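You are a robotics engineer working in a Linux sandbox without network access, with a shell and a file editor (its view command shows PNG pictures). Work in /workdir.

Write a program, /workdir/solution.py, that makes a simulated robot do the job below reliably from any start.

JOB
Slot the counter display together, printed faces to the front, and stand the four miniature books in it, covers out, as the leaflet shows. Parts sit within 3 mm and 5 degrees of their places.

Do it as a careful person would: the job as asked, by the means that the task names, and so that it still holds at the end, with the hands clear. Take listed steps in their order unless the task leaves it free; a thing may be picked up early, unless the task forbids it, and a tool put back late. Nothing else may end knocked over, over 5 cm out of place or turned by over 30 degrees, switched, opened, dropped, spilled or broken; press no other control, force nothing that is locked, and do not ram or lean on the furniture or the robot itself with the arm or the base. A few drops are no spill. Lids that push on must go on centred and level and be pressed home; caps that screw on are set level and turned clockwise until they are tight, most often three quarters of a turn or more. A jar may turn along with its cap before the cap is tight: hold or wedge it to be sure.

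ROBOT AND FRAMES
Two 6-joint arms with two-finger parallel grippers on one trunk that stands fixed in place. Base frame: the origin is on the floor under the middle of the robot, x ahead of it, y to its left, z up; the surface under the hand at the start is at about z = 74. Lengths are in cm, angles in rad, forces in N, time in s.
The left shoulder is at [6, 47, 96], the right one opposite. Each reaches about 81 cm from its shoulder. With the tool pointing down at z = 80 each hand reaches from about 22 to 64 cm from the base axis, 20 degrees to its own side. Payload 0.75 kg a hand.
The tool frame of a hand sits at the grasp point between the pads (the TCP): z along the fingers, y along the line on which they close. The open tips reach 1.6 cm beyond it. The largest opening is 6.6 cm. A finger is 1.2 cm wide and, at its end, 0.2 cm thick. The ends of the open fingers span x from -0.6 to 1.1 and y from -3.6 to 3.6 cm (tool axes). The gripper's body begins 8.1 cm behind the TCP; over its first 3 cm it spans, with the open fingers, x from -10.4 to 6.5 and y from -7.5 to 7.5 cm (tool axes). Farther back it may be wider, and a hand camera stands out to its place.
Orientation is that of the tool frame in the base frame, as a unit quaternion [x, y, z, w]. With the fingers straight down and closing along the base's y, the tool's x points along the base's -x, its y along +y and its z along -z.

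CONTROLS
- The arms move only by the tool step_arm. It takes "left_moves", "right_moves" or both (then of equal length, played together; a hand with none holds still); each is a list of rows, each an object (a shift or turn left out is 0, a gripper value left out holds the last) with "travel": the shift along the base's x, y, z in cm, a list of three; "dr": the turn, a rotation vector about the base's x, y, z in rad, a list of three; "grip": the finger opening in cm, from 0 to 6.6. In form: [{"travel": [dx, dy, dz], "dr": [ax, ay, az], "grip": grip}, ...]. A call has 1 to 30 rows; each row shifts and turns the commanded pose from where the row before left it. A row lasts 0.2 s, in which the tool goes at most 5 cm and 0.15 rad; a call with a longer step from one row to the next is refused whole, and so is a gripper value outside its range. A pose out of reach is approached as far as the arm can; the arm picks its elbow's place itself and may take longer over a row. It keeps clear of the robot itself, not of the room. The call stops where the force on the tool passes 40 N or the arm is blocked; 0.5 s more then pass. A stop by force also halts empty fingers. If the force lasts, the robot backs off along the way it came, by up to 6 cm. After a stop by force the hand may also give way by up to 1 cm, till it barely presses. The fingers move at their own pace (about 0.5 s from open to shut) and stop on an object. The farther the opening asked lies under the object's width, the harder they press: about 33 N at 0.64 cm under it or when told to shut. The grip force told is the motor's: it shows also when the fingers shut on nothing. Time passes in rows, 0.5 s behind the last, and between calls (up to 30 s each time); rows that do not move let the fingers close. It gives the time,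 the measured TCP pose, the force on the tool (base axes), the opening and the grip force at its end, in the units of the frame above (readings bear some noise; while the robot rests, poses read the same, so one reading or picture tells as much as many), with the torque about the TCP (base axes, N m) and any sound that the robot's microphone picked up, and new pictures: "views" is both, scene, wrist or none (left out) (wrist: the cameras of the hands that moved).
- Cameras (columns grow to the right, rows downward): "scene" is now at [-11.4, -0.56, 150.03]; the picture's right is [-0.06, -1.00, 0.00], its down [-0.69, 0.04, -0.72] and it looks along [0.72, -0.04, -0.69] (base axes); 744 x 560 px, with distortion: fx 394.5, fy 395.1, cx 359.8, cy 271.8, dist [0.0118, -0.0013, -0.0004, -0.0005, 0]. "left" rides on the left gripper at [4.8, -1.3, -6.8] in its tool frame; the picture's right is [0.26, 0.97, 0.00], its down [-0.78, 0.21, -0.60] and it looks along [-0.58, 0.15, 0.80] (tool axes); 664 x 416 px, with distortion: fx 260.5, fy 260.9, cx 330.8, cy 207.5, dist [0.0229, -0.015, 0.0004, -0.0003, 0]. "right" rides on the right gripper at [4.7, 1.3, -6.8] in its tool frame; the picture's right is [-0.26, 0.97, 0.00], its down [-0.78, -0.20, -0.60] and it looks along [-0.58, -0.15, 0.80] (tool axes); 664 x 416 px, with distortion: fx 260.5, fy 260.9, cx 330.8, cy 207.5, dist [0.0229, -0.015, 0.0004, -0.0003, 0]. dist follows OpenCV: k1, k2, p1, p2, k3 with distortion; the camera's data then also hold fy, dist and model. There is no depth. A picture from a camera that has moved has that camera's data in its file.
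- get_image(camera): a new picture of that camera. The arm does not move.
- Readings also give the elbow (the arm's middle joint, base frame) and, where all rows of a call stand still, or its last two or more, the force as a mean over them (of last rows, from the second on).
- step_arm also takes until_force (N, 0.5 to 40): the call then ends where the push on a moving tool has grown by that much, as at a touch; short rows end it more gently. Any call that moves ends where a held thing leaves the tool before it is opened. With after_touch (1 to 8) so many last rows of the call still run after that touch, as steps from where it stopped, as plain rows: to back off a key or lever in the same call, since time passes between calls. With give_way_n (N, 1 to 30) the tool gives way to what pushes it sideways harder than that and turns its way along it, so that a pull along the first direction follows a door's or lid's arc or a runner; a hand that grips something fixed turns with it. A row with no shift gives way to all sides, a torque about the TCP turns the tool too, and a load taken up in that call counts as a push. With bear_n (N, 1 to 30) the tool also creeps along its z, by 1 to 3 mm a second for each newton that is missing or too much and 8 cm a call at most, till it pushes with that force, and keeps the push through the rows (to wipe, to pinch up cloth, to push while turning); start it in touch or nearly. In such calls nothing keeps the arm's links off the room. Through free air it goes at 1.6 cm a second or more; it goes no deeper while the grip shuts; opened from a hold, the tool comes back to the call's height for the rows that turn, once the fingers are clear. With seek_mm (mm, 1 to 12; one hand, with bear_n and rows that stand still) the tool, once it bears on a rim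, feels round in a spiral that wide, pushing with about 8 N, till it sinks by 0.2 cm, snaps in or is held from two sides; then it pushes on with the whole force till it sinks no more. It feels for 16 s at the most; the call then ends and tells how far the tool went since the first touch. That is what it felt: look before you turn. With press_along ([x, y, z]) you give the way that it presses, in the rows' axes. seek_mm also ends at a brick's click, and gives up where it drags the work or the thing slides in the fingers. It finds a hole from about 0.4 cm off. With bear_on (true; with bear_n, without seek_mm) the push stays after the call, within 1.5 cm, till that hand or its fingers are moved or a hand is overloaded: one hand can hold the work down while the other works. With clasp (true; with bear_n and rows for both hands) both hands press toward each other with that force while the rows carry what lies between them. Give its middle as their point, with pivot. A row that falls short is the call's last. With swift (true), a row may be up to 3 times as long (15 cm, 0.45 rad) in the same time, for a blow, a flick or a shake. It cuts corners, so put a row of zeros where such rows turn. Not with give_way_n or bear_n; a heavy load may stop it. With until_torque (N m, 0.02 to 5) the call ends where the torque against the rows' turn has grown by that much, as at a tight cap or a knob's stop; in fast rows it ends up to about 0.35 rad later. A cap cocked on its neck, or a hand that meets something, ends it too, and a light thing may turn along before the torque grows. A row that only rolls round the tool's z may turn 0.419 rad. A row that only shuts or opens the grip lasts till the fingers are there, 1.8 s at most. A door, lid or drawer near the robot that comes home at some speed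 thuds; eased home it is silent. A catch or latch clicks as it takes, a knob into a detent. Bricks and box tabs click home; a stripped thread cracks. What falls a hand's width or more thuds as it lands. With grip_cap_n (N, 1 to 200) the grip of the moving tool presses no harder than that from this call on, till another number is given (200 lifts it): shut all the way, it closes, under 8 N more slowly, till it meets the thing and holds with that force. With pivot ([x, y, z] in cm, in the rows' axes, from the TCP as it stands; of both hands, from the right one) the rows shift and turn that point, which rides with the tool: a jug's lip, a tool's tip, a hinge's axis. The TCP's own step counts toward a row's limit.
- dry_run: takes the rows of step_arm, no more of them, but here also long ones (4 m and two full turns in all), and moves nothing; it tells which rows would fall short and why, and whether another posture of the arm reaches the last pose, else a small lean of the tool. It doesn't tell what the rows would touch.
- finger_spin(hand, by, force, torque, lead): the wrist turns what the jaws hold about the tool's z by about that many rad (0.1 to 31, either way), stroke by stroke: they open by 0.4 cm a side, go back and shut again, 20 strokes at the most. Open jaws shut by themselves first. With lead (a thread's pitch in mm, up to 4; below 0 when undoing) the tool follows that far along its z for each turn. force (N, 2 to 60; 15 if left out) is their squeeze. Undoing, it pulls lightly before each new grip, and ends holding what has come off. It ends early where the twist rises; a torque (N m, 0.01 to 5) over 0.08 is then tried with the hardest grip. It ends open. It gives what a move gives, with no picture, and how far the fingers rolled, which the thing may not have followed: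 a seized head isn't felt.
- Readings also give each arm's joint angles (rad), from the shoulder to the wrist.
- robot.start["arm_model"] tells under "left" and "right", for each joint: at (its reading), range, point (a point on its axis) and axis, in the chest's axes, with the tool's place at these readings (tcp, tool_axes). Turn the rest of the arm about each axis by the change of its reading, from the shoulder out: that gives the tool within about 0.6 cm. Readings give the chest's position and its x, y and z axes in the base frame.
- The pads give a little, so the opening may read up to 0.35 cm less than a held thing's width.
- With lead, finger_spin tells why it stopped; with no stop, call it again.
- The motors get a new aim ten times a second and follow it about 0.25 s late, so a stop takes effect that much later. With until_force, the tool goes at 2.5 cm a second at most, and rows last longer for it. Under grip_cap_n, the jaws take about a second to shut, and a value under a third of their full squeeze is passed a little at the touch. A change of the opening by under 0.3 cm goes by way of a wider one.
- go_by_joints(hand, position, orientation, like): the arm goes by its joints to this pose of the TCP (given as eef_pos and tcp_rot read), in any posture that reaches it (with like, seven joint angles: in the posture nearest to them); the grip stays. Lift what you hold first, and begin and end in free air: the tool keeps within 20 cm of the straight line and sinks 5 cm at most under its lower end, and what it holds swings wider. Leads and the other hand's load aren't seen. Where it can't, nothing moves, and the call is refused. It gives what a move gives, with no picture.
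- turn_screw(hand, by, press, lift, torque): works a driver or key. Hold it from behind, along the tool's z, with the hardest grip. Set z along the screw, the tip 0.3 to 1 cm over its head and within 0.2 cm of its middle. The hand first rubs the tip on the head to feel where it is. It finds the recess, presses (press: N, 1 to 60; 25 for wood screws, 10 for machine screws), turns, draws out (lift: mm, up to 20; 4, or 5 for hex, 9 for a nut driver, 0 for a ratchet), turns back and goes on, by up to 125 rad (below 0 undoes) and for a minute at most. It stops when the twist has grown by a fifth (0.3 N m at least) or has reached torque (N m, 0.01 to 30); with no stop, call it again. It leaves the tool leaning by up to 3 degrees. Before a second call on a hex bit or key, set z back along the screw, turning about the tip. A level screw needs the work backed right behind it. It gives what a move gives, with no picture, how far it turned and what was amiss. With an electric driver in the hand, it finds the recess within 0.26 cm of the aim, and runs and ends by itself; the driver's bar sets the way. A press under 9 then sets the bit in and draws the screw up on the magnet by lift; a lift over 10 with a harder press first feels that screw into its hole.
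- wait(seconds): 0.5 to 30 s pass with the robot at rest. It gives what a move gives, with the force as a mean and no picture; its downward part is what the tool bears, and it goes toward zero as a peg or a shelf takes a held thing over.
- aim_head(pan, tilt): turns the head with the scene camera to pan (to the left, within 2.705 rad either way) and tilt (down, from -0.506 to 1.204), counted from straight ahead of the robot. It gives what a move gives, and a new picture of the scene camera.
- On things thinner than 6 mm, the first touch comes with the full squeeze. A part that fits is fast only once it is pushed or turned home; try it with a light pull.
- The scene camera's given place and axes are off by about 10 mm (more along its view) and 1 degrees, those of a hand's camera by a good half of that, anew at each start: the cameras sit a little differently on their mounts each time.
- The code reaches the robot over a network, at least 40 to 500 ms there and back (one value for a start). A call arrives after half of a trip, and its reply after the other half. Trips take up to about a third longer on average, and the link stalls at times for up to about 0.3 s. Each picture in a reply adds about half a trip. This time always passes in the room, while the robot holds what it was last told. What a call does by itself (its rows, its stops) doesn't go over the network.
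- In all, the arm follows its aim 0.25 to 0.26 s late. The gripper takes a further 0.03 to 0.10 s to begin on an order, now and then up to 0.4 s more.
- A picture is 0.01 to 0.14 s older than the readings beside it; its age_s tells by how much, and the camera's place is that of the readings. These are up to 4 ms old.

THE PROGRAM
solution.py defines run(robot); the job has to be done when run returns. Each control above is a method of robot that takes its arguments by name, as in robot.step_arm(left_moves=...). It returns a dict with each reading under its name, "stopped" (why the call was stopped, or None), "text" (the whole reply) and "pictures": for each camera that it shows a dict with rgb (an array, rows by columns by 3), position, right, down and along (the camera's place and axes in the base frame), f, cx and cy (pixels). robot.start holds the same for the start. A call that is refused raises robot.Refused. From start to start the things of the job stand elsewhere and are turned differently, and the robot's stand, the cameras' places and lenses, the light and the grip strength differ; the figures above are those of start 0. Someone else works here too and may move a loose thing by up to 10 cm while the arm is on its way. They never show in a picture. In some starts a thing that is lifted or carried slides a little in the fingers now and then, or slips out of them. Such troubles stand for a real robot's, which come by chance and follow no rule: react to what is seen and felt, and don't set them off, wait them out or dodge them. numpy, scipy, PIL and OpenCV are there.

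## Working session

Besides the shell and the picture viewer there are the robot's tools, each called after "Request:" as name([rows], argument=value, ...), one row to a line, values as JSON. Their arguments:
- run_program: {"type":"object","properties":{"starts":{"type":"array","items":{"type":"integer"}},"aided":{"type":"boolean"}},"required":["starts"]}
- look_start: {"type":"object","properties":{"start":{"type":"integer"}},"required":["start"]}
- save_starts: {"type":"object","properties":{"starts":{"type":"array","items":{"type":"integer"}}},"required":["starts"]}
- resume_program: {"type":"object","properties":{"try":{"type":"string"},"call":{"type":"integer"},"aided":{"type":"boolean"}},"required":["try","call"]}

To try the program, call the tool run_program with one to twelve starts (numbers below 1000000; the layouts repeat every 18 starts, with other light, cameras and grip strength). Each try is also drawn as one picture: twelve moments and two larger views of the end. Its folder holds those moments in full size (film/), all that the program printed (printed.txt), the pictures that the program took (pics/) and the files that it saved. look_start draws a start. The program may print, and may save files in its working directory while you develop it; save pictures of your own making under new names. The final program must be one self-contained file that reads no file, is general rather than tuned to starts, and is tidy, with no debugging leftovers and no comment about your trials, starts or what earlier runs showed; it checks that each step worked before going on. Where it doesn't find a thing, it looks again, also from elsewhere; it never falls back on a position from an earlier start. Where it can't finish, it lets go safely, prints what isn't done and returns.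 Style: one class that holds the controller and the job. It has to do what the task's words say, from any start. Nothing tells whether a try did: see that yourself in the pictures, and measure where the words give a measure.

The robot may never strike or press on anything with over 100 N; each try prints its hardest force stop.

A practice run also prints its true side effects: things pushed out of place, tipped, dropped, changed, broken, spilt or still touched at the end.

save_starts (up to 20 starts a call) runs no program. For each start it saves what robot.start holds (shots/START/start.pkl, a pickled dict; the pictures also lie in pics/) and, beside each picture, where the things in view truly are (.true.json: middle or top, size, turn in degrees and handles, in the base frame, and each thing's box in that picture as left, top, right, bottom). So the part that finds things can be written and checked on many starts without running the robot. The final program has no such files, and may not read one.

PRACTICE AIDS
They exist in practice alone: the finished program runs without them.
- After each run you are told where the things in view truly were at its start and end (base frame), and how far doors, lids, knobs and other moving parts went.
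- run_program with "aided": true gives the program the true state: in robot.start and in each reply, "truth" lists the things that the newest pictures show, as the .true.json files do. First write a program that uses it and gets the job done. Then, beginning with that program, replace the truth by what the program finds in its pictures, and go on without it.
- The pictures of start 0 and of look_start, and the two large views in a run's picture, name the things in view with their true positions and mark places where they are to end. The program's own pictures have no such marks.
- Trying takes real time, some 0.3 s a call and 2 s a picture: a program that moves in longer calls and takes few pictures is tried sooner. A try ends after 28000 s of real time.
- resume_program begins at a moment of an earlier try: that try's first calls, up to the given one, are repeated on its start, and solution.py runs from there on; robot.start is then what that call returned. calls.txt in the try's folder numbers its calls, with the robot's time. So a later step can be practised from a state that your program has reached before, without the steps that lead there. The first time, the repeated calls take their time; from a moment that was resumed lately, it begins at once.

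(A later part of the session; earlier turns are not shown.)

```bash
cd /workdir && cat src/g_core.py
```

```text
# ---------------------------------------------------------------- the robot at work

# The least step that each joint makes reliably from rest (rad), and the way (cm) that gets them all sliding.
LEAST_STEP = np.array([1.3, 7, 7, 7, 7, 6]) / 1000
RUN_UP = 1.5
OPEN = 6.6

# The robot's platform and the pedestals of its arms.
BODY = [(np.eye(4), *box) for box in np.array([[(-40, -70, 0), (17.5, 70, 82.5)],
                                               [(-2, 39, 0), (14, 55, 100)], [(-2, -55, 0), (14, -39, 100)]])]


class Assembler:
    """Drives the two arms and does the job.  A step that fails raises RuntimeError."""

    def __init__(self, robot):
        self.robot = robot
        self.shapes = make_shapes()
        self.frames, self.hands, self.lenses, self.whites, self.front = {}, {}, {}, {}, 27.0
        self.votes = {name: np.zeros(2) for name in ("plinth",) + BOOKS}
        self.done, self.gone, self.tries, self.grasps_used, self.setbacks = [], set(), Counter(), Counter(), 0
        start = robot.start
        for name in HANDS:
            angles = np.array(start[name + "_joint angles"])[MOTORS]
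            arm = make_arm(start["arm_model"][name], start["chest position"])
            self.hands[name] = Record(
                name=name, eye=name + " eye", hold=name + " hold", side=1 if name == "left" else -1, arm=arm, held=None, width=0.0, errand=None,
                aim=angles + friction(arm, angles)[0][0], sag=np.zeros(6), repeats=0, offsets=np.zeros(9), rest=np.zeros(6),
                doubt=np.diag(np.append(np.array([0.7, 0.8, 0.9, 1.4, 1.6, 1.8]) * DEG, [0.2] * 3) ** 2))
            read = shift(*start[name + "_eef_pos"])
            read[:3, :3] = Rotation.from_quat(start[name + "_tcp_rot"]).as_matrix()
            self.frames[name] = frame(read)
            self.frames[name + " eye"] = frame(inverse(read) @ camera_pose(start["pictures"][name]), name)
            self.frames[name + " hold"] = frame(np.eye(4), name)
        self.note(start)

    # ------------------------------------------------------------ where the hands are

    def other(self, hand):
        return self.hands["right" if hand.name == "left" else "left"]

    def note(self, reply):
        """Takes over the readings of a reply."""
        for hand in self.hands.values():
            hand.angles = np.array(reply[hand.name + "_joint angles"])[MOTORS]
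            hand.gap = reply[hand.name + "_finger_gap"]
            self.frames[hand.name].pose = self.tool_at(hand, hand.angles)[0]
        return reply

    def pose(self, name):
        return placed(self.frames, name)

    def tool_at(self, hand, angles):
        """Where the tool truly is when the joints read these angles."""
        return displaced(forward(hand.arm, angles + hand.offsets[:6])[0], hand.rest + np.append(hand.offsets[6:], [0] * 3))

    def angles_for(self, hand, poses):
        angles, room = backward(hand.arm, displaced(poses, -hand.rest - np.append(hand.offsets[6:], [0] * 3)))
        return angles - hand.offsets[:6], room

    def learn_offsets(self, hand, sigma):
        """Explains the tool's pose, as a picture gave it, by offsets of the joints and the shoulder."""
        seen, hand.rest = self.frames[hand.name].pose, np.zeros(6)
        slopes = np.c_[jacobian(hand.arm, hand.angles), np.eye(6, 3)]
        noise = np.diag(spread(0.15, 0.15, 0.15, 0.35, 0.35, 0.35) ** 2 + np.repeat(sigma.reshape(2, 3).max(1), 3) ** 2)
        gain = hand.doubt @ slopes.T @ np.linalg.inv(slopes @ hand.doubt @ slopes.T + noise)
        hand.offsets = hand.offsets + gain @ difference(seen, self.tool_at(hand, hand.angles)[0])
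        hand.doubt = 1.03 * (hand.doubt - gain @ slopes @ hand.doubt)
        hand.rest = difference(seen, self.tool_at(hand, hand.angles)[0])

    # ------------------------------------------------------------ moving

    def play(self, hand, path, gap=None, free=True):
        """Takes the joints through these angles, aiming past them by their friction and sag.

        In free air, the sag is learnt anew from where the joints come to rest."""
        path = np.array([hand.angles, *path])
        sags, spans = friction(hand.arm, path)
        slack, run = np.clip((hand.aim - path[0] - sags[0] - hand.sag) / spans[0], -1, 1), np.zeros(6)
        aims = [hand.aim]
        for step, angles, sag, span in zip(np.diff(path, axis=0), path[1:], sags[1:], spans[1:]):
            run = np.where(step * run < 0, 0, run) + step
            slack = np.clip(slack + step / 0.001, -1, 1) * (run != 0)
            aims.append(angles + sag + hand.sag + slack * span)
        self.send(hand, aims, gap)
        if free:
            hand.repeats = hand.repeats + 1 if np.abs(path[-1] - path[0]).max() < 0.1 else 0
            slid = (np.maximum(np.abs(run), np.abs(path[-1] - path[0])) > LEAST_STEP) & (slack != 0)
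            gain = (0.5, 0.8, 0.5, 0.35)[min(hand.repeats, 3)] * slid
            hand.sag = np.clip(hand.sag + gain * (path[-1] - hand.angles), -3 * spans[-1], 3 * spans[-1])

    def reckon_aim(self, hand, lag):
        """Corrects the record of the arm's aim where, in free air, the joints lag by more than sag can explain."""
        span = 1.5 * friction(hand.arm, hand.angles)[1][0]
        sag = np.clip(lag, -span, span)
        hand.aim, hand.sag = hand.aim - lag + sag, np.where(sag == lag, hand.sag, sag)

    def send(self, hand, aims, gap=None):
        poses = forward(hand.arm, aims)[0]
        rows = []
        for six in map(difference, poses[1:], poses):
            count = int(max(np.linalg.norm(six[:3]) / 4.8, np.linalg.norm(six[3:]) / 0.145)) + 1
            row = {"travel": (six[:3] / count).tolist(), "dr": (six[3:] / count).tolist()}
            rows += [row if gap is None else dict(row, grip=gap)] * count
        hand.aim = aims[-1]
        for first in range(0, len(rows), 30):
            reply = self.note(self.robot.step_arm(**{hand.name + "_moves": rows[first:first + 30]}))
            if why := reply["stopped"] or next((key for key in reply if "out of reach" in key), None):
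                hand.aim = self.slack_aim(hand)
                raise RuntimeError(f"the {hand.name} arm was stopped: {why}")

    def set_gap(self, hand, gap):
        self.note(self.robot.step_arm(**{hand.name + "_moves": [{"grip": gap}]}))

    def slack_aim(self, hand):
        """The aim at which the arm stays where it is and presses on nothing."""
        return hand.angles + friction(hand.arm, hand.angles)[0][0] + hand.sag

    def path_for(self, hand, poses):
        angles, room = self.angles_for(hand, poses)
        if room.min() < -0.1 or np.abs(np.diff([hand.angles, *angles], axis=0)).max() > 1.0:
            raise RuntimeError(f"the {hand.name} hand cannot reach")
        return angles

    def slide(self, hand, pose, pace=1.0, gap=None, free=True):
        """Moves the tool along a straight line, by pace (cm) a row, and ends gently."""
        poses = line(self.pose(hand.name), pose, pace)
        last = poses[-2] if len(poses) > 1 else self.pose(hand.name)
        self.play(hand, self.path_for(hand, [*poses[:-1], displaced(last, 0.7 * difference(pose, last)), pose]), gap, free)

    def stroke(self, hand, start, end, point=(0, 0, TIP), free=True):
        """Draws the tool back to start, and takes it to end at an even pace.

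        Only joints that slide all the way stop where they should.  So those with
        little to do are left where they stick, and the others make up for it at
        a point of the tool."""
        plain = self.path_for(hand, [start, *line(start, end, 0.28)])
        slopes = jacobian(hand.arm, plain[-1])
        slopes[:3] += np.cross(slopes[3:].T, end[:3, :3] @ point).T
        slopes *= np.array([1, 1, 0.7, 4, 4, 7])[:, None]
        idle = np.abs(plain[-1] - plain[0]) < 0.0013 * len(plain)
        stuck, path = np.zeros(6, bool), plain
        for joints in ([1, 2, 3, 4, 5], [0]):
            stuck[joints] = (idle & (np.abs(path[-1] - hand.angles) < LEAST_STEP * (1 if free else 1.6)))[joints]
            path = np.where(stuck, hand.angles, plain)
            live = slopes[:, ~stuck]
            path[:, ~stuck] -= (path - plain) @ slopes.T @ live @ np.linalg.inv(live.T @ live + 60 * np.eye(live.shape[1]))
        back = np.linspace(hand.angles, path[0], 2 + int(np.linalg.norm(difference(start, self.pose(hand.name))[:3]) / 0.8))
        self.play(hand, [*back[1:], *path, *path[-1:].repeat(0 if free else 2, 0)], free=free)

    def wiggle(self, hand, point, radius, sink=0.0):
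        """Swings a point of the tool twice round a level circle by the wrist alone, while the arm pushes down."""
        tool = shift(z=-sink) @ forward(hand.arm, hand.aim)[0][0]
        wrist = carry(tool @ inverse(hand.arm.tool), hand.arm.points[4])
        lever = carry(tool, point) - wrist
        phases = np.arange(10) * 2 * np.pi / 5
        turns = np.cross([0, 0, 1], np.c_[np.cos(phases), np.sin(phases), 0 * phases]) * radius / lever[2]
        poses = [shift(*wrist) @ twist([0, 0, 0, *by]) @ shift(*-wrist) @ tool for by in turns]
        self.send(hand, [hand.aim, *backward(hand.arm, poses + [tool] * 3)[0]])

    def miss(self, hand, pose, points, axes):
        """How far points of the tool are from where they would be at this pose, along these axes."""
        return np.abs((carry(self.pose(hand.name), points) - carry(pose, points)) @ axes[:3, :3]).max(0)

    def settle(self, hand, start, end, slack, points=((0, 0, TIP),), axes=None):
        """Repeats a stroke till it leaves points of the tool within slack of where they belong."""
        for _ in range(4):
            self.stroke(hand, start, end, np.mean(points, 0))
            miss = self.miss(hand, end, points, end if axes is None else axes)
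            if np.all(miss <= slack):
                return
        if miss.max() > 0.9:
            raise RuntimeError(f"something is in the {hand.name} hand's way")

    # ------------------------------------------------------------ planning

    def boxes(self, names):
        return [(self.pose(name), low, high) for name in names for low, high in self.frames[name].shape.boxes]

    def things(self, *but):
        """The names of what stands about, apart from what is held."""
        held = [hand.held for hand in self.hands.values()]
        return [name for name, part in self.frames.items() if part.shape and name not in held + list(but)]

    def arm_boxes(self, hand, angles=None):
        angles = hand.angles if angles is None else angles
        tool, wide = self.tool_at(hand, angles)[0], hand.gap / 2
        fingers = [((-1.7, -wide - 1.5, -2.5), (1.7, wide + 1.5, TIP)), ((-2.7, -wide - 3, -8.1), (3, wide + 3, -2.5))]
        boxes = [(tool, *np.array(box)) for box in [*HAND_BOXES, *fingers]] + limb_boxes(hand.arm, angles)
        if hand.held:
            part = tool @ inverse(self.pose(hand.name)) @ self.pose(hand.held)
            boxes.append((part, self.shapes[hand.held].low, self.shapes[hand.held].high))
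        return boxes

    def room_along(self, hand, angles, boxes):
        """How near the hand, its load and its forearm come to the boxes at each row of angles."""
        tools, parts = self.tool_at(hand, angles), [HAND_SKIN, finger_skin(hand.gap)]
        if hand.held:
            parts.append(carry(inverse(self.pose(hand.name)) @ self.pose(hand.held), self.shapes[hand.held].rim))
        return np.minimum.reduce([clearance(tools, points, boxes) for points in parts] + [forearm_room(hand.arm, angles, boxes)])

    def stops(self, hand, angles):
        """Joint angles around these, mostly higher and nearer to the shoulder, that a route may go by."""
        tool = self.tool_at(hand, angles)[0]
        home = np.append(hand.arm.points[1, :2] - tool[:2, 3], 0)
        home /= np.linalg.norm(home)
        moves = [[0, 0, up] + home * back for up, back in ((4, 0), (9, 0), (15, 0), (5, 4), (10, 5), (15, 7), (20, 12), (8, 12))]
        moves += [-tool[:3, 2] * back for back in (4, 9)]
        poses = [shift(*move) @ tool for move in moves]
        for six in np.random.default_rng(self.setbacks).standard_normal((50, 6)) * spread(7, 7, 6, 15, 15, 20):
            poses.append(displaced(tool, six + np.append(4 * home + [0, 0, 10], [0, 0, 0])))
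        angles, room = self.angles_for(hand, poses)
        return angles[room > 1.5]

    def route(self, hand, goal):
        """A path of joint angles to the goal that keeps clear of everything, or None."""
        boxes = self.boxes(self.things()) + self.arm_boxes(self.other(hand)) + BODY
        ends = np.array([hand.angles, goal])
        tight, spots = self.room_along(hand, ends, boxes), self.tool_at(hand, ends)[:, :3, 3]

        def clear(angles):
            away = np.linalg.norm(self.tool_at(hand, angles)[:, None, :3, 3] - spots, axis=2)
            return self.room_along(hand, angles, boxes) >= np.minimum((tight - 0.25 + 0.2 * away).min(1), 2.4)

        if tight[1] < 0.2:
            return None
        nodes = np.vstack([self.stops(hand, ends[0]), self.stops(hand, goal), [0.3, -0.35, 1.5, 0, 1.5, ends[:, 5].mean()]])
        nodes = np.vstack([ends, nodes[clear(nodes)]])
        lengths = np.linalg.norm((nodes[:, None] - nodes) * [4, 4, 3, 1, 1.5, 1], axis=2) + 0.15
        checked = np.zeros(lengths.shape, bool)
        for _ in range(500):
            onward, way = dijkstra(lengths, indices=1, return_predecessors=True)[1], [0]
            while way[-1] > 1 or len(way) == 1:
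                way.append(onward[way[-1]])
            if way[-1] < 0:
                break
            legs = list(zip(way, way[1:]))
            for a, b in sorted(legs, key=min):
                checked[a, b] = checked[a, b] or clear(joint_line(hand.arm, nodes[a], nodes[b], 1.5)).all()
                if not checked[a, b]:
                    lengths[a, b] = lengths[b, a] = 0
                    break
            else:
                return np.vstack([joint_line(hand.arm, nodes[a], nodes[b], 2.4 if hand.held else 3.6) for a, b in legs])
        return None

    def travel(self, hand, pose, gap=None, make_room=True):
        """Takes the tool to a pose through free air.  The other hand gives way if it has to."""
        angles, room = self.angles_for(hand, pose)
        if room[0] < 0:
            raise RuntimeError(f"the {hand.name} hand cannot reach")
        path = self.route(hand, angles[0])
        if path is None and make_room and not self.other(hand).held:
            self.park(self.other(hand), False)
            path = self.route(hand, angles[0])
        if path is None:
            raise RuntimeError(f"the {hand.name} hand finds no free way")
        meant = path[-1] + hand.sag
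        self.play(hand, path, gap)
        self.reckon_aim(hand, meant - hand.angles)

    def park(self, hand, make_room=True):
        """Takes a hand out to the side, from where it looks at the table's middle."""
        pose = shift(32, 38 * hand.side, 101) @ turn(z=-62 * hand.side) @ turn(y=-33) @ DOWN
        if np.abs(difference(pose, self.pose(hand.name))[:3]).max() > 2:
            self.travel(hand, pose, OPEN, make_room)

    # ------------------------------------------------------------ looking

    def mask(self, view, camera, own=None, tools=None):
        """Marks where the robot hides things in a view."""
        hulls = []
        for hand in self.hands.values():
            tool, angles = (tools or {}).get(hand.name, (self.pose(hand.name), hand.angles))
            hulls += [carry(tool, part) for sign in (1, -1) for part in finger_points(hand.gap, sign)]
            if hand.name != own:
                hulls += [box_corners(box) for box in [(tool, *box) for box in HAND_BOXES] + limb_boxes(hand.arm, angles)]
        view.hidden = cv2.dilate(hull_mask(view, [carry(inverse(camera), hull) for hull in hulls]), np.ones((7, 7)))

    def look(self, *cameras):
        views = []
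        for camera in cameras:
            picture = self.robot.get_image(camera=camera)["pictures"][camera]
            if camera not in self.whites:
                self.whites[camera] = table_white(picture)
            view = develop(picture, self.whites[camera])
            view.front = self.front
            if camera == "scene":
                view.camera, view.aside = camera, 1.5
                self.frames.setdefault(camera, frame(camera_pose(picture)))
            else:
                view.camera, view.aside, view.gap = camera + " eye", 2.0, self.hands[camera].gap
            self.mask(view, self.pose(view.camera), camera)
            self.lenses[camera] = Record(size=view.size, focal=view.focal, centre=view.centre, dist=view.dist)
            views.append(view)
        return views

    def mover(self, name):
        """The frame by which a thing is moved in a fit: its own, or for a held one that between the fingertips."""
        return next((hand.hold for hand in self.hands.values() if hand.held == name), name)

    def doubt(self, name):
        """How far a thing may be from where it was last seen.  The sides are free to lean till the back ties them."""
        parent = self.frames[name].parent
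        if self.mover(name) != name:
            return HOLD_DOUBT if name in CARDS else CLAMP_DOUBT
        if name in self.done:
            return NUDGE_DOUBT if name not in CARDS else SEAT_DOUBT if "back" in self.done else LEANING_DOUBT
        if name in CARDS and parent:
            return RACK_DOUBT if parent in HOLDERS else LANDING_DOUBT
        return STAND_DOUBT if name in STANDS else SMALL_DOUBT if parent or level(self.pose(name)) else FALLEN_DOUBT

    def borne_out(self, name, result):
        """Whether a fit found enough of a thing's edges.

        A card may also be vouched for by what it stands in, and the step, which is
        as pale as the table, by the one picture that shows it best."""
        parent = self.frames[name].parent
        if name == "step" and parent is None and result.best[name] > 0.58:
            return True
        need = (0.36 if name in CARDS or parent else 0.4 if name == "plinth" else 0.5) * 0.9 ** min(self.setbacks, 3)
        group = [other for other in self.group(parent) if other in result.count] if parent in STANDS else [name]
        together = np.average([result.share[other] for other in group], weights=[result.count[other] + 1 for other in group])
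        return result.count[name] >= 10 and result.share[name] >= (0.6 * need if name in CARDS and together > 0.45 else need)

    def refit(self, views, names, others=(), scale=1.0):
        """Fits the hands that took the views, and these things, to the pictures, and tells which things show.

        The others only help to place the cameras.  Where the first of the things
        is not borne out, nothing is changed."""
        free = {}
        for view in views:
            if view.camera == "scene":
                free["scene"] = HAND_DOUBT / 2
            else:
                free[self.frames[view.camera].parent] = HAND_DOUBT
        cameras, movers = list(free), {name: self.mover(name) for name in [*names, *others]}
        for name in sorted(movers, key=lambda name: len(lineage(self.frames, name))):
            free[movers[name]] = self.doubt(name) * (1 if name in self.done or movers[name] in CARDS else scale)
        before = {name: self.frames[name].pose for name in free}
        result = fit(self.frames, views, list(movers), free)
        result.shown = [name for name in movers if self.borne_out(name, result)]
        kept = cameras + [movers[name] for name in names if name in result.shown or name in STANDS] if names[0] in result.shown else []
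        votes = {name: np.array([(facing_vote(self.frames, view, name), title_vote(self.frames, view, name)) for view in views])
                 for name in result.shown
                 if kept and name in self.votes and self.frames[name].parent is None and not (name == "plinth" and self.done)}
        for name in free:
            if name not in kept:
                self.frames[name].pose = before[name]
            elif name in HANDS:
                self.learn_offsets(self.hands[name], result.sigma[name])
        for name in self.done if kept else ():
            if name in CARDS and result.count.get(name, 0) >= 60:
                (self.gone.add if result.share[name] < 0.16 else self.gone.discard)(name)
        for name, cast_votes in votes.items():
            self.count_votes(name, cast_votes)
        return result

    def count_votes(self, name, votes):
        """Adds up what speaks for a thing's facing and for its being the right way up, and turns it over where more speaks against."""
        totals = self.votes[name] + (votes * np.abs(votes)).sum(0)
        for total, half_turn in zip(totals, half_turns(self.shapes[name])):
            if total < 0:
                self.frames[name].pose = self.frames[name].pose @ half_turn
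        self.votes[name] = np.abs(totals)

    def group(self, name):
        """A thing and all that stands in it."""
        return [name] + [other for other, part in self.frames.items() if part.parent == name]

    def ground(self, spots, *but):
        """The height of the table, of a holder's board or of the display's floors at these spots."""
        heights = np.full(len(spots), TABLE_Z)
        for name in STANDS + ("step",) * ("step" in self.done):
            if name in self.frames and name not in but:
                top = self.shapes[name].boxes[0, 1]
                heights[(np.abs(carry(inverse(self.pose(name)), spots))[:, :2] < top[:2]).all(1)] += top[2]
        return heights

    def find(self, name, views, xs=(24, 68), ys=(-60, 52)):
        """Searches the views for a thing, and tells whether it is there.  After a trouble, a book may have fallen over."""
        self.frames.setdefault(name, frame(np.eye(4), None, self.shapes[name]))
        for card, (holder, pose) in RACKS.items():
            if holder == name:
                self.frames.setdefault(card, frame(pose, holder, self.shapes[card]))
        group, shape = self.group(name), self.shapes[name]
        yaws = np.arange(-130, -49, 5) if name in HOLDERS else np.arange(0, 180 if len(group) == 1 and name not in BOOKS else 360, 12)
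        kinds = [stances(shape, yaws)]
        if name in BOOKS and self.setbacks:
            kinds.append(stances(shape, range(0, 360, 20), TUMBLES))
        found = [entry for ways in kinds for entry in search(self.frames, views, group, ways, xs, ys, lambda spots: self.ground(spots, name))]
        boxes = self.boxes([other for other in self.things(*group) if other in RACKS and other not in self.done])
        first, best = {part: self.frames[part].pose for part in group}, (0.55, None)
        for match, pose in found:
            if match < 0.6 * max(entry[0] for entry in found) or clearance(shift(z=0.5) @ pose, shape.rim, boxes)[0] < 0:
                continue
            self.frames[name].pose = pose
            free = {part: self.doubt(part) * (2.5 if part == name else 1) for part in group}
            free[name][2:5] *= not level(pose)
            result = fit(self.frames, views, group, free)
            merit = result.share[name] + 0.5 * match - 0.1 * (not level(pose))
            if result.count[name] >= 8 and merit > best[0]:
                best = merit, {part: self.frames[part].pose for part in group}
            for part in group:
                self.frames[part].pose = first[part]
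        for part, pose in (best[1] or {}).items():
            self.frames[part].pose = pose
        if name in self.votes and len(group) == 1 and best[1]:
            self.votes[name] = np.array([0, 9.0 * level(self.pose(name))])
        return best[1] is not None

    def share_seen(self, hand, angles, points):
        """What share of the points a hand's camera would see at these joint angles."""
        tool, lens = self.tool_at(hand, angles)[0], self.lenses[hand.name]
        camera = tool @ self.frames[hand.eye].pose
        self.mask(lens, camera, hand.name, {hand.name: (tool, angles)})
        seen = carry(inverse(camera), points)
        bodies = bodies_before(self.frames, camera, [hand.held for hand in self.hands.values()]).values()
        pixels = project(lens, seen)
        return np.mean(within(lens, pixels, 12) & (lookup(lens.hidden, pixels[:, None])[:, 0] == 0)
                       & (cast(bodies, camera, seen / seen[:, 2:])[0] > seen[:, 2] - 1))

    def watch(self, hand, points, azimuth, elevation=38, distance=23, busy=()):
        """Takes a hand to where its camera sees these points, as nearly as may be from the given side.

        busy are joint angles that the other arm is going to pass through."""
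        other, eye, middle = self.other(hand), self.frames[hand.eye].pose, np.mean(points, 0)
        sight = eye[:3, :3] @ [0, -0.16, 0.987]
        upright = np.eye(4)
        upright[:3, :3] = Rotation.align_vectors([[0, 0, -1], [0, 1, 0]], [sight, [0, 1, 0]], [100, 1])[0].as_matrix()
        ways = np.array(list(product(range(-100, 101, 20), (-12, 0, 12, 24), range(-160, 161, 40), (0, 4, 9, 15))))
        costs = np.abs(ways) @ [1 / 22, 1 / 12, 1 / 90, 1 / 5]
        poses = np.tile(shift(*middle), (len(ways), 1, 1))
        poses[:, :3, :3] = Rotation.from_euler("ZYZ", ways[:, :3] + [azimuth + 180, elevation - 90, 0], degrees=True).as_matrix()
        poses = poses @ upright
        poses[:, :3, 3] -= np.einsum("nij,nj->ni", poses[:, :3, :3], eye[:3, 3] + np.outer(distance + ways[:, 3], sight))
        angles, room = self.angles_for(hand, poses)
        fixed = self.boxes(self.things()) + BODY
        moving = [box for row in [other.angles, *busy] for box in self.arm_boxes(other, row)] if len(busy) else []
        order = np.array([number for number in np.argsort(costs) if room[number] > 1.5], int)
        best, least, tried = None, np.inf, 0
        for chosen in np.array_split(order, len(order) // 30 + 1):
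            if not len(chosen) or costs[chosen[0]] > least or tried > 30:
                break
            free = np.minimum(self.room_along(hand, angles[chosen], fixed) + 0.5, self.room_along(hand, angles[chosen], moving))
            for number in chosen[free > 3]:
                if costs[number] < least:
                    tried += 1
                    cost = costs[number] + 7 * (1 - self.share_seen(hand, angles[number], points))
                    if cost < least:
                        best, least = poses[number], cost
        if best is None:
            raise RuntimeError(f"the {hand.name} hand finds no place to look from")
        if np.abs(difference(best, self.pose(hand.name)) * [1, 1, 1, 20, 20, 20]).max() > 2:
            self.travel(hand, best, OPEN)
```

```bash
cd /workdir && cat src/h_stock.py src/i_take.py
```

```text
    # ------------------------------------------------------------ taking stock

    def likeliest(self, views, names, others, poses, enough):
        """Fits the first of the things from one after another of these poses, till enough of it shows.

        The first pose is the one to be expected, and stays unless another is clearly
        better.  The best fit is kept, and the answer is whether it is borne out."""
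        name, found = names[0], []
        for pose in poses:
            self.frames[self.mover(name)].pose = pose
            result = self.refit(views, names, others, 3 if found else 1)
            share = result.share[name] * (name in result.shown)
            found.append((share + 0.1 * (not found), share > 0, self.frames[self.mover(name)].pose))
            if share > enough * (0.7 if len(found) > 1 else 1):
                break
        _, shown, self.frames[self.mover(name)].pose = max(found, key=lambda entry: entry[0])
        return shown

    def inspect(self, name, *cameras):
        """Looks at a thing and at what it stands in or goes into, and tells whether it is about where it was.

        A held part that shows poorly may have slid or, in free air, swung between the fingertips."""
        views, root = self.look(*cameras), lineage(self.frames, name)[-1]
        names = list(dict.fromkeys([name] + self.group("plinth" if root in HANDS else root)))
        others = [other for other in self.things(*names) if "scene" in cameras and (
            other in STANDS or np.linalg.norm(difference(self.pose(other), self.pose(name))[:2]) < 18)]
        swings = (15, -15, 30, -30, 45, -45) if root in HANDS and not self.entering(name) else ()
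        poses = [self.frames[self.mover(name)].pose @ turn(y=by) for by in (0, 0, *swings)]
        return self.likeliest(views, names, others, poses, 0.7 * (root in HANDS))

    def calibrate(self):
        """Finds how each hand's camera sits, from the outline of its fingers."""
        for hand in self.hands.values():
            views = self.look(hand.name)
            first = develop(self.robot.start["pictures"][hand.name], self.whites[hand.name])
            first.camera, first.aside, first.gap = hand.eye, 2.0, self.robot.start[hand.name + "_finger_gap"]
            result = fit(self.frames, [first, *views], [hand.name],
                         {hand.eye: spread(0.5, 0.5, 0.5, 0.45, 0.45, 0.45)}, (1, 0.4, 0.15))
            if result.share[hand.name] < 0.4:
                raise RuntimeError(f"the {hand.name} camera does not show its fingers")

    def anchor(self, views, names):
        """Fits all three cameras to the things, and then shifts the whole to where the hands are read."""
        read = np.array([self.pose(name)[:2, 3] for name in HANDS]) @ [1, 1j]
        fit(self.frames, views[:1], names, {"scene": spread(1, 1, 1.5, 1, 1, 1), **{name: self.doubt(name) for name in names}})
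        for name, view in zip(HANDS, views[1:]):
            fit(self.frames, [view], names, {name: spread(1.2, 1.2, 0.6, 2, 2, 2)}, (1, 0.5, 0.2))
        result = fit(self.frames, views, names, {**dict.fromkeys(("scene",) + HANDS, 2 * HAND_DOUBT),
                                                 **{name: self.doubt(name) for name in names}})
        seen = np.array([self.pose(name)[:2, 3] for name in HANDS]) @ [1, 1j]
        angle = np.angle((read[0] - read[1]) / (seen[0] - seen[1]))
        move = read.mean() - seen.mean() * np.exp(1j * angle)
        for part in self.frames.values():
            if part.parent is None:
                part.pose = twist([move.real, move.imag, 0, 0, 0, angle]) @ part.pose
        for name in HANDS:
            self.learn_offsets(self.hands[name], result.sigma[name])

    def seek(self, name, views):
        """Searches for a thing near where it was and then everywhere, if need be from other places."""
        x, y = self.pose(name)[:2, 3] if name in self.frames else (0, 0)
        for side in (14, 34, None):
            for area in [((x - 12, x + 12), (y - 12, y + 12))] * bool(x) + [()]:
                if self.find(name, views, *area) and name in self.refit(views, self.group(name), self.things(*self.group(name))).shown:
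                    return views
            if side is None:
                raise RuntimeError(f"the {name} is not to be seen")
            for hand in self.hands.values():
                if not hand.held:
                    self.watch(hand, [(42, side * hand.side, TABLE_Z)], 180 - 50 * hand.side, 55, 36)
            views = self.look("scene", *HANDS)
            self.refit(views, [stand for stand in STANDS if stand != name])

    def survey(self):
        """Finds everything, and how the cameras truly sit.  Each new try looks with the head turned otherwise."""
        self.frames.pop("scene", None)
        self.whites.clear()
        self.note(self.robot.aim_head(pan=(0.0, 0.2, -0.2)[self.setbacks % 3], tilt=0.85 + 0.1 * (self.setbacks % 2)))
        for hand in self.hands.values():
            here = self.pose(hand.name)
            self.slide(hand, shift(-2, 3 * hand.side, max(0, 102 - here[2, 3])) @ here, 2, OPEN)
        for hand in self.hands.values():
            self.park(hand)
        self.calibrate()
        views = self.look("scene", *HANDS)
        for name in STANDS:
            if not self.find(name, views[:1], ys=RANGES[name]):
                raise RuntimeError(f"the {name} is not to be seen")
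        self.anchor(views, list(STANDS + CARDS))
        self.front = table_front(views[0], self.pose("scene"))
        for view in views:
            view.front = self.front
        for name in ("step",) + BOOKS:
            if not self.find(name, views):
                views = self.seek(name, views)
        self.refit(views, self.things())

    def take_stock(self):
        """Stands back, and searches anew for whatever is no longer where it was."""
        for hand in self.hands.values():
            if not hand.held:
                self.park(hand)
        views = self.look("scene", *HANDS)
        names = sorted(self.things(), key=lambda name: name not in HOLDERS)
        result = self.refit(views, names)
        for name in names:
            if self.frames[name].parent is None and result.count[name] >= 10 and name not in result.shown:
                views = self.seek(name, views)

    # ------------------------------------------------------------ taking and letting go

    def hand_room(self, hand, poses, gap, boxes):
        """How far the arm is from its limits, and the hand from the boxes, at poses of the tool."""
        (angles, room), boxes = self.angles_for(hand, poses), boxes + BODY
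        return room, np.minimum.reduce([clearance(poses, HAND_SKIN, boxes) - 0.3, clearance(poses, finger_skin(gap), boxes),
                                        forearm_room(hand.arm, angles, boxes) - 0.5])

    def strain(self, hand, places, grip, gap, boxes, entries=()):
        """For places of a part, what it costs to come to this grip on it and to lift it.  Over 100 rules it out.

        entries are poses that the part passes, in its place's axes."""
        poses = np.vstack([places @ grip, places @ grip @ shift(z=-APPROACH), LIFT @ places @ grip,
                           *(places @ entry @ grip for entry in entries)])
        room, clear = (values.reshape(-1, len(places)).min(0) for values in self.hand_room(hand, poses, gap, boxes))
        return np.dot([1, 3, 4], np.maximum([3 - room, 1.5 - room, 0.8 - clear], 0)) + 100 * ((room < 0.3) | (clear < 0.1))

    def staleness(self, name, grip):
        """After a trouble, grasps that are not yet tried come first."""
        return 1.5 * self.grasps_used[name, grip.tobytes()] * bool(self.setbacks)

    def choose(self, hand, name, goal, entries=()):
        """The best grasp for taking a part and setting it down at the goal.

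        The step's ends are alike, so its own axes may be turned round."""
        boxes = self.boxes(self.things(name))
        best, halves = Record(cost=np.inf), (0, 180) if name == "step" and self.frames[name].parent is None else (0,)
        for (cost, *grips), half in product(grasps(name, self.shapes[name]), halves):
            cost += self.staleness(name, grips[0])
            for place, passes, grip, gap in zip((self.pose(name) @ turn(z=half), goal), ((), entries), grips, OPENINGS[name]):
                if cost < best.cost:
                    cost += self.strain(hand, place[None], grip, gap, boxes, passes)[0]
            if cost < best.cost:
                best = Record(cost=cost, taking=grips[0], carrying=grips[1], half=half)
        self.frames[name].pose = self.frames[name].pose @ turn(z=best.half)
        return best

    def expect(self, name, *cameras):
        before = self.pose(name)
        if not self.inspect(name, *cameras) or abs(difference(self.pose(name), before)[5]) > 25 * DEG:
            raise RuntimeError(f"the {name} is not where it was")
        if self.gone:
            raise RuntimeError(f"the {min(self.gone)} is no longer in its place")

    def reach(self, hand, name, grasp, gap, depth, slack):
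        """Brings the open fingers to a grasp on a thing, looking on the way.

        depth is how far before the grasp the fingertips pass the thing's outside."""
        def tool(back):
            return self.pose(name) @ grasp @ shift(z=-back)

        self.travel(hand, tool(APPROACH), gap)
        self.expect(name, hand.name, "scene")
        near = min(depth + 0.6, APPROACH - RUN_UP)
        self.stroke(hand, tool(near + RUN_UP), tool(near))
        self.expect(name, hand.name, "scene")
        if np.any(self.miss(hand, tool(near), [(0, 0, TIP)], tool(0)) > slack):
            self.settle(hand, tool(near + RUN_UP), tool(near), slack)
        self.stroke(hand, tool(near + RUN_UP), tool(0), free=False)

    def span(self, name, grip):
        """How wide a part is between the fingers, and how far they open for it."""
        width = 0.3 if name in CARDS else np.abs(grip[:3, 1]) @ (self.shapes[name].high - self.shapes[name].low)
        return width, min(OPENINGS[name][0], width + 2.2)

    def holding(self, hand):
        """Whether the shut fingers stand as far apart as they do on the part that they took."""
        return max(0.4 * hand.width, hand.width - 0.5) < hand.gap < hand.width + 0.3

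    def take(self, hand, name, grasp):
        """Grasps a part and lifts it out of its place."""
        if grasp.cost > 100:
            raise RuntimeError(f"there is no way to grasp the {name}")
        self.grasps_used[name, grasp.taking.tobytes()] += 1
        hand.width, gap = self.span(name, grasp.taking)
        tool, top = self.pose(name) @ grasp.taking, carry(self.pose(name), self.shapes[name].rim)[:, 2].max()
        depth = min((top - carry(tool, [0, 0, TIP])[2]) / -tool[2, 2], 3.3)
        self.reach(hand, name, grasp.taking, gap, depth, (0.25, 0.15, 0.3))
        self.set_gap(hand, 0.0)
        if not self.holding(hand):
            self.let_go(hand, gap)
            raise RuntimeError(f"the fingers missed the {name}")
        rise = shift(*self.pose(name)[:3, 2] * 2.5) if name in CARDS else shift(z=2.5)
        hand.held = name
        self.frames[hand.hold].pose = shift(z=TIP - 0.3)
        self.frames[name].parent = hand.hold
        self.frames[name].pose = inverse(grasp.carrying @ self.frames[hand.hold].pose)
        self.slide(hand, rise @ self.pose(hand.name), 0.6, free=False)

    def tool_for(self, hand, pose):
        """The pose of the tool that puts the held part at this pose."""
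        return pose @ inverse(self.pose(hand.held)) @ self.pose(hand.name)

    def let_go(self, hand, gap, parent=None):
        """Opens the fingers and draws them back."""
        self.send(hand, [hand.aim, self.slack_aim(hand)])
        if hand.held:
            attach(self.frames, hand.held, parent)
        hand.held = hand.errand = None
        self.set_gap(hand, gap)
        self.slide(hand, self.pose(hand.name) @ shift(z=-APPROACH), 1.0, free=False)

    def put(self, hand, goal):
        """Sets the held part down at a free place."""
        name, hand.errand = hand.held, goal
        self.travel(hand, self.tool_for(hand, shift(z=3) @ goal))
        if not self.inspect(name, hand.name, "scene") and not self.holding(hand):
            raise RuntimeError(f"the {name} has slipped out of the fingers")
        for height in (1, -0.15):
            self.stroke(hand, self.tool_for(hand, shift(z=2.5) @ goal), self.tool_for(hand, shift(z=height) @ goal), free=height > 0)
        self.let_go(hand, min(OPEN, hand.width + 2.2))
        self.come_to_rest(name, goal)

    def come_to_rest(self, name, place):
        """Notes that a part rests as it would at this place, but for a level shift and turn."""
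        middle = shift(z=self.shapes[name].high[2] / 2)
        six = difference(self.frames[name].pose @ middle, place @ middle) * [1, 1, 0, 0, 0, 1]
        self.frames[name].pose = displaced(place @ middle, six) @ inverse(middle)

    def free_places(self, name, ways):
        """Places on level ground where a part could rest in these ways, the nearest first."""
        shape, here = self.shapes[name], self.pose(name)[:3, 3]
        spots = here + corners(np.arange(-20, 21, 2), np.arange(-20, 21, 2), [0])
        spots[:, 2] = self.ground(spots)
        spots = spots[(spots[:, 0] > max(30, self.front + shape.high[0] + 1.5)) & (spots[:, 0] < 56) & (spots[:, 2] < TABLE_Z + 1)]
        poses = np.vstack([shift(*spot) @ ways for spot in spots[np.argsort(np.hypot(*(spots - here)[:, :2].T))]])
        base = (poses[:, :3, :3] @ corners(*zip(shape.low, shape.high)).T + poses[:, :3, 3:]).transpose(0, 2, 1)
        poses = poses[np.ptp(self.ground(base.reshape(-1, 3)).reshape(-1, 8), axis=1) == 0]
        return poses[clearance(shift(z=1.3) @ poses, shape.rim, self.boxes(self.things(name)), 0) > 1.2]

    def set_aside(self, hand):
        """Stands the held part at the nearest free place where the hand has room."""
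        yaws = yaw_of(self.pose(hand.held)) + np.array([0, -30, 30, -60, 60])
        for goal in self.free_places(hand.held, stances(self.shapes[hand.held], yaws)):
            poses = self.tool_for(hand, np.array([goal, shift(z=3) @ goal]))
            if np.min(self.hand_room(hand, np.vstack([poses, poses @ shift(z=-APPROACH)]), OPEN, self.boxes(self.things()))) > 1.5:
                return self.put(hand, goal)
        raise RuntimeError(f"there is no free place for the {hand.held}")

    # ------------------------------------------------------------ the plinth

    def plinth_room(self, poses, *but):
        boxes = self.boxes(self.things(*self.group("plinth"), *but))
        return clearance(poses, self.shapes["plinth"].rim, boxes, 0)

    def work_place(self):
        """Where the plinth is best worked on: well on the table and in reach, between the holders, and facing the left arm."""
        between = np.mean([self.pose(name)[1, 3] for name in HOLDERS])
        spots = corners(max(36, self.front + SUPPORT) + np.arange(3), between + np.arange(-8, 8.1, 0.5), [TABLE_Z])
        poses = np.array([shift(*spot) @ turn(z=WORK_YAW) for spot in spots])
        reach = np.linalg.norm((spots - self.hands["right"].arm.points[1])[:, :2], axis=1)
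        merit = (4 * np.minimum(self.plinth_room(poses, "step"), 2.2) - 0.7 * np.maximum(reach - 57, 0)
                 - np.abs(spots[:, :2] - [max(36, self.front + SUPPORT + 2), -6]) @ [0.4, 0.3])
        return poses[np.argmax(merit)]

    def footing(self, poses):
        """For poses of the plinth, how far the second nearest of its corners lies inside the table's edge."""
        return np.sort(poses[:, 0, :3] @ corners([-8.5, 8.5], [-5.8, 5.8], [0]).T, axis=1)[:, 1] + poses[:, 0, 3] - self.front

    def plinth_path(self, goal):
        """The roomiest of a few ways to push the plinth over the table to the goal."""
        start = self.pose("plinth")
        x, y, yaw = *start[:2, 3], yaw_of(start)
        ways = [[(goal[0, 3] + short, goal[1, 3], yaw)] for short in (0, 1.5, 3)]
        ways += [[(x, goal[1, 3], yaw), *way] for way in ways] + [[], [(x, goal[1, 3], yaw_of(goal))]]
        paths = []
        for stops in ways:
            poses = [start] + [shift(a, b, TABLE_Z) @ turn(z=angle) for a, b, angle in stops] + [goal]
            path = np.vstack([line(a, b, 1.0) for a, b in zip(poses, poses[1:])])
            lack = np.maximum([2 - self.plinth_room(path, "step"), 1.5 - self.footing(path)], 0)
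            paths.append(((lack ** 2).sum() + 0.02 * len(path), path))
        return min(paths, key=lambda entry: entry[0])[1]

    def shelve_step(self):
        """Takes the step out of the plinth's way, to a free place on the cross panels' holder."""
        hand = self.hands["right"]
        self.take(hand, "step", self.choose(hand, "step", self.pose("cross holder") @ SHELF))
        self.put(hand, self.pose("cross holder") @ SHELF)

    def drag(self, path):
        """Pinches an end of the plinth, one fingertip in its slot, and takes it along the path as far as the arm can.

        An end that hangs over the table's edge is raised, lest it catch there."""
        start, boxes, gap = self.pose("plinth"), self.boxes(self.things("plinth")), 2.9
        best = (0, None)
        for hand, end, along, tilt, across in product(self.hands.values(), (1, -1), (0, -4, 4), (0, -20, 20), (90, -90)):
            grasp = pinch((end * (7.6 + gap / 2), along, 1.5), tilt, 0, across=across)
            poses = np.array([start, *path]) @ grasp
            angles, room = self.angles_for(hand, poses)
            able = ((np.minimum(room, self.angles_for(hand, poses @ shift(z=-APPROACH))[1]) > 1.5)
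                    & (np.abs(np.diff(angles, axis=0, prepend=angles[:1])).max(1) < 1))
            key = hand.name, end, along
            cost = abs(along) / 2 + abs(tilt) / 4 + 1.2 * self.grasps_used[key]
            if np.append(able, False).argmin() - cost + 10 > best[0]:
                for back in (0, APPROACH):
                    able &= self.hand_room(hand, poses @ shift(z=-back), gap, boxes)[1] > 0.8
                count = np.append(able, False).argmin() - 1
                merit = count - cost + 10 * (count == len(path))
                if count > 0 and merit > best[0]:
                    best = merit, (hand, grasp, count, key)
        if best[1] is None:
            raise RuntimeError("the plinth cannot be reached")
        hand, grasp, count, key = best[1]
        self.grasps_used[key] += 1
        self.reach(hand, "plinth", grasp, gap, 0.5, (0.4, 0.09, 0.25))
        for radius in (0.2, 0.35):
            if self.miss(hand, self.pose("plinth") @ grasp, [(0, 0, TIP)], start)[2] > 0.3:
                self.wiggle(hand, (0, 0, TIP), radius, 0.1)
        self.set_gap(hand, 0.0)
        if 1.9 < hand.gap < 2.6 and np.abs(difference(self.pose("plinth"), start)[:3]).max() < 1.5:
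            poses = np.array([self.pose("plinth"), *path[:count]]) @ inverse(self.pose("plinth")) @ self.pose(hand.name)
            poses[:, 2, 3] += 0.1 + 0.3 * (self.footing(start[None])[0] < 1 and poses[0, 0, 3] < start[0, 3])
            self.play(hand, self.path_for(hand, poses), free=False)
            self.frames["plinth"].pose = path[count - 1]
        self.let_go(hand, 2.7)
        self.expect("plinth", hand.name, "scene")

    def set_plinth(self):
        """Brings the plinth to where both hands reach all of it."""
        goal = self.work_place()
        for attempt in range(7):
            off, leave = difference(goal, self.pose("plinth")), attempt + 4 * self.setbacks
            if np.hypot(*off[:2]) < 1.3 + 0.1 * leave and abs(off[5]) < (5.5 + 0.5 * leave) * DEG:
                return
            path = self.plinth_path(goal)
            shelved = np.linalg.norm(difference(self.pose("cross holder") @ SHELF, self.pose("step"))[:3]) < 1.5
            if not shelved and clearance(path, self.shapes["plinth"].rim, self.boxes(["step"]), 0).min() < 2.5:
                self.shelve_step()
            else:
                self.drag(path)
        raise RuntimeError("the plinth does not come to its place")
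```

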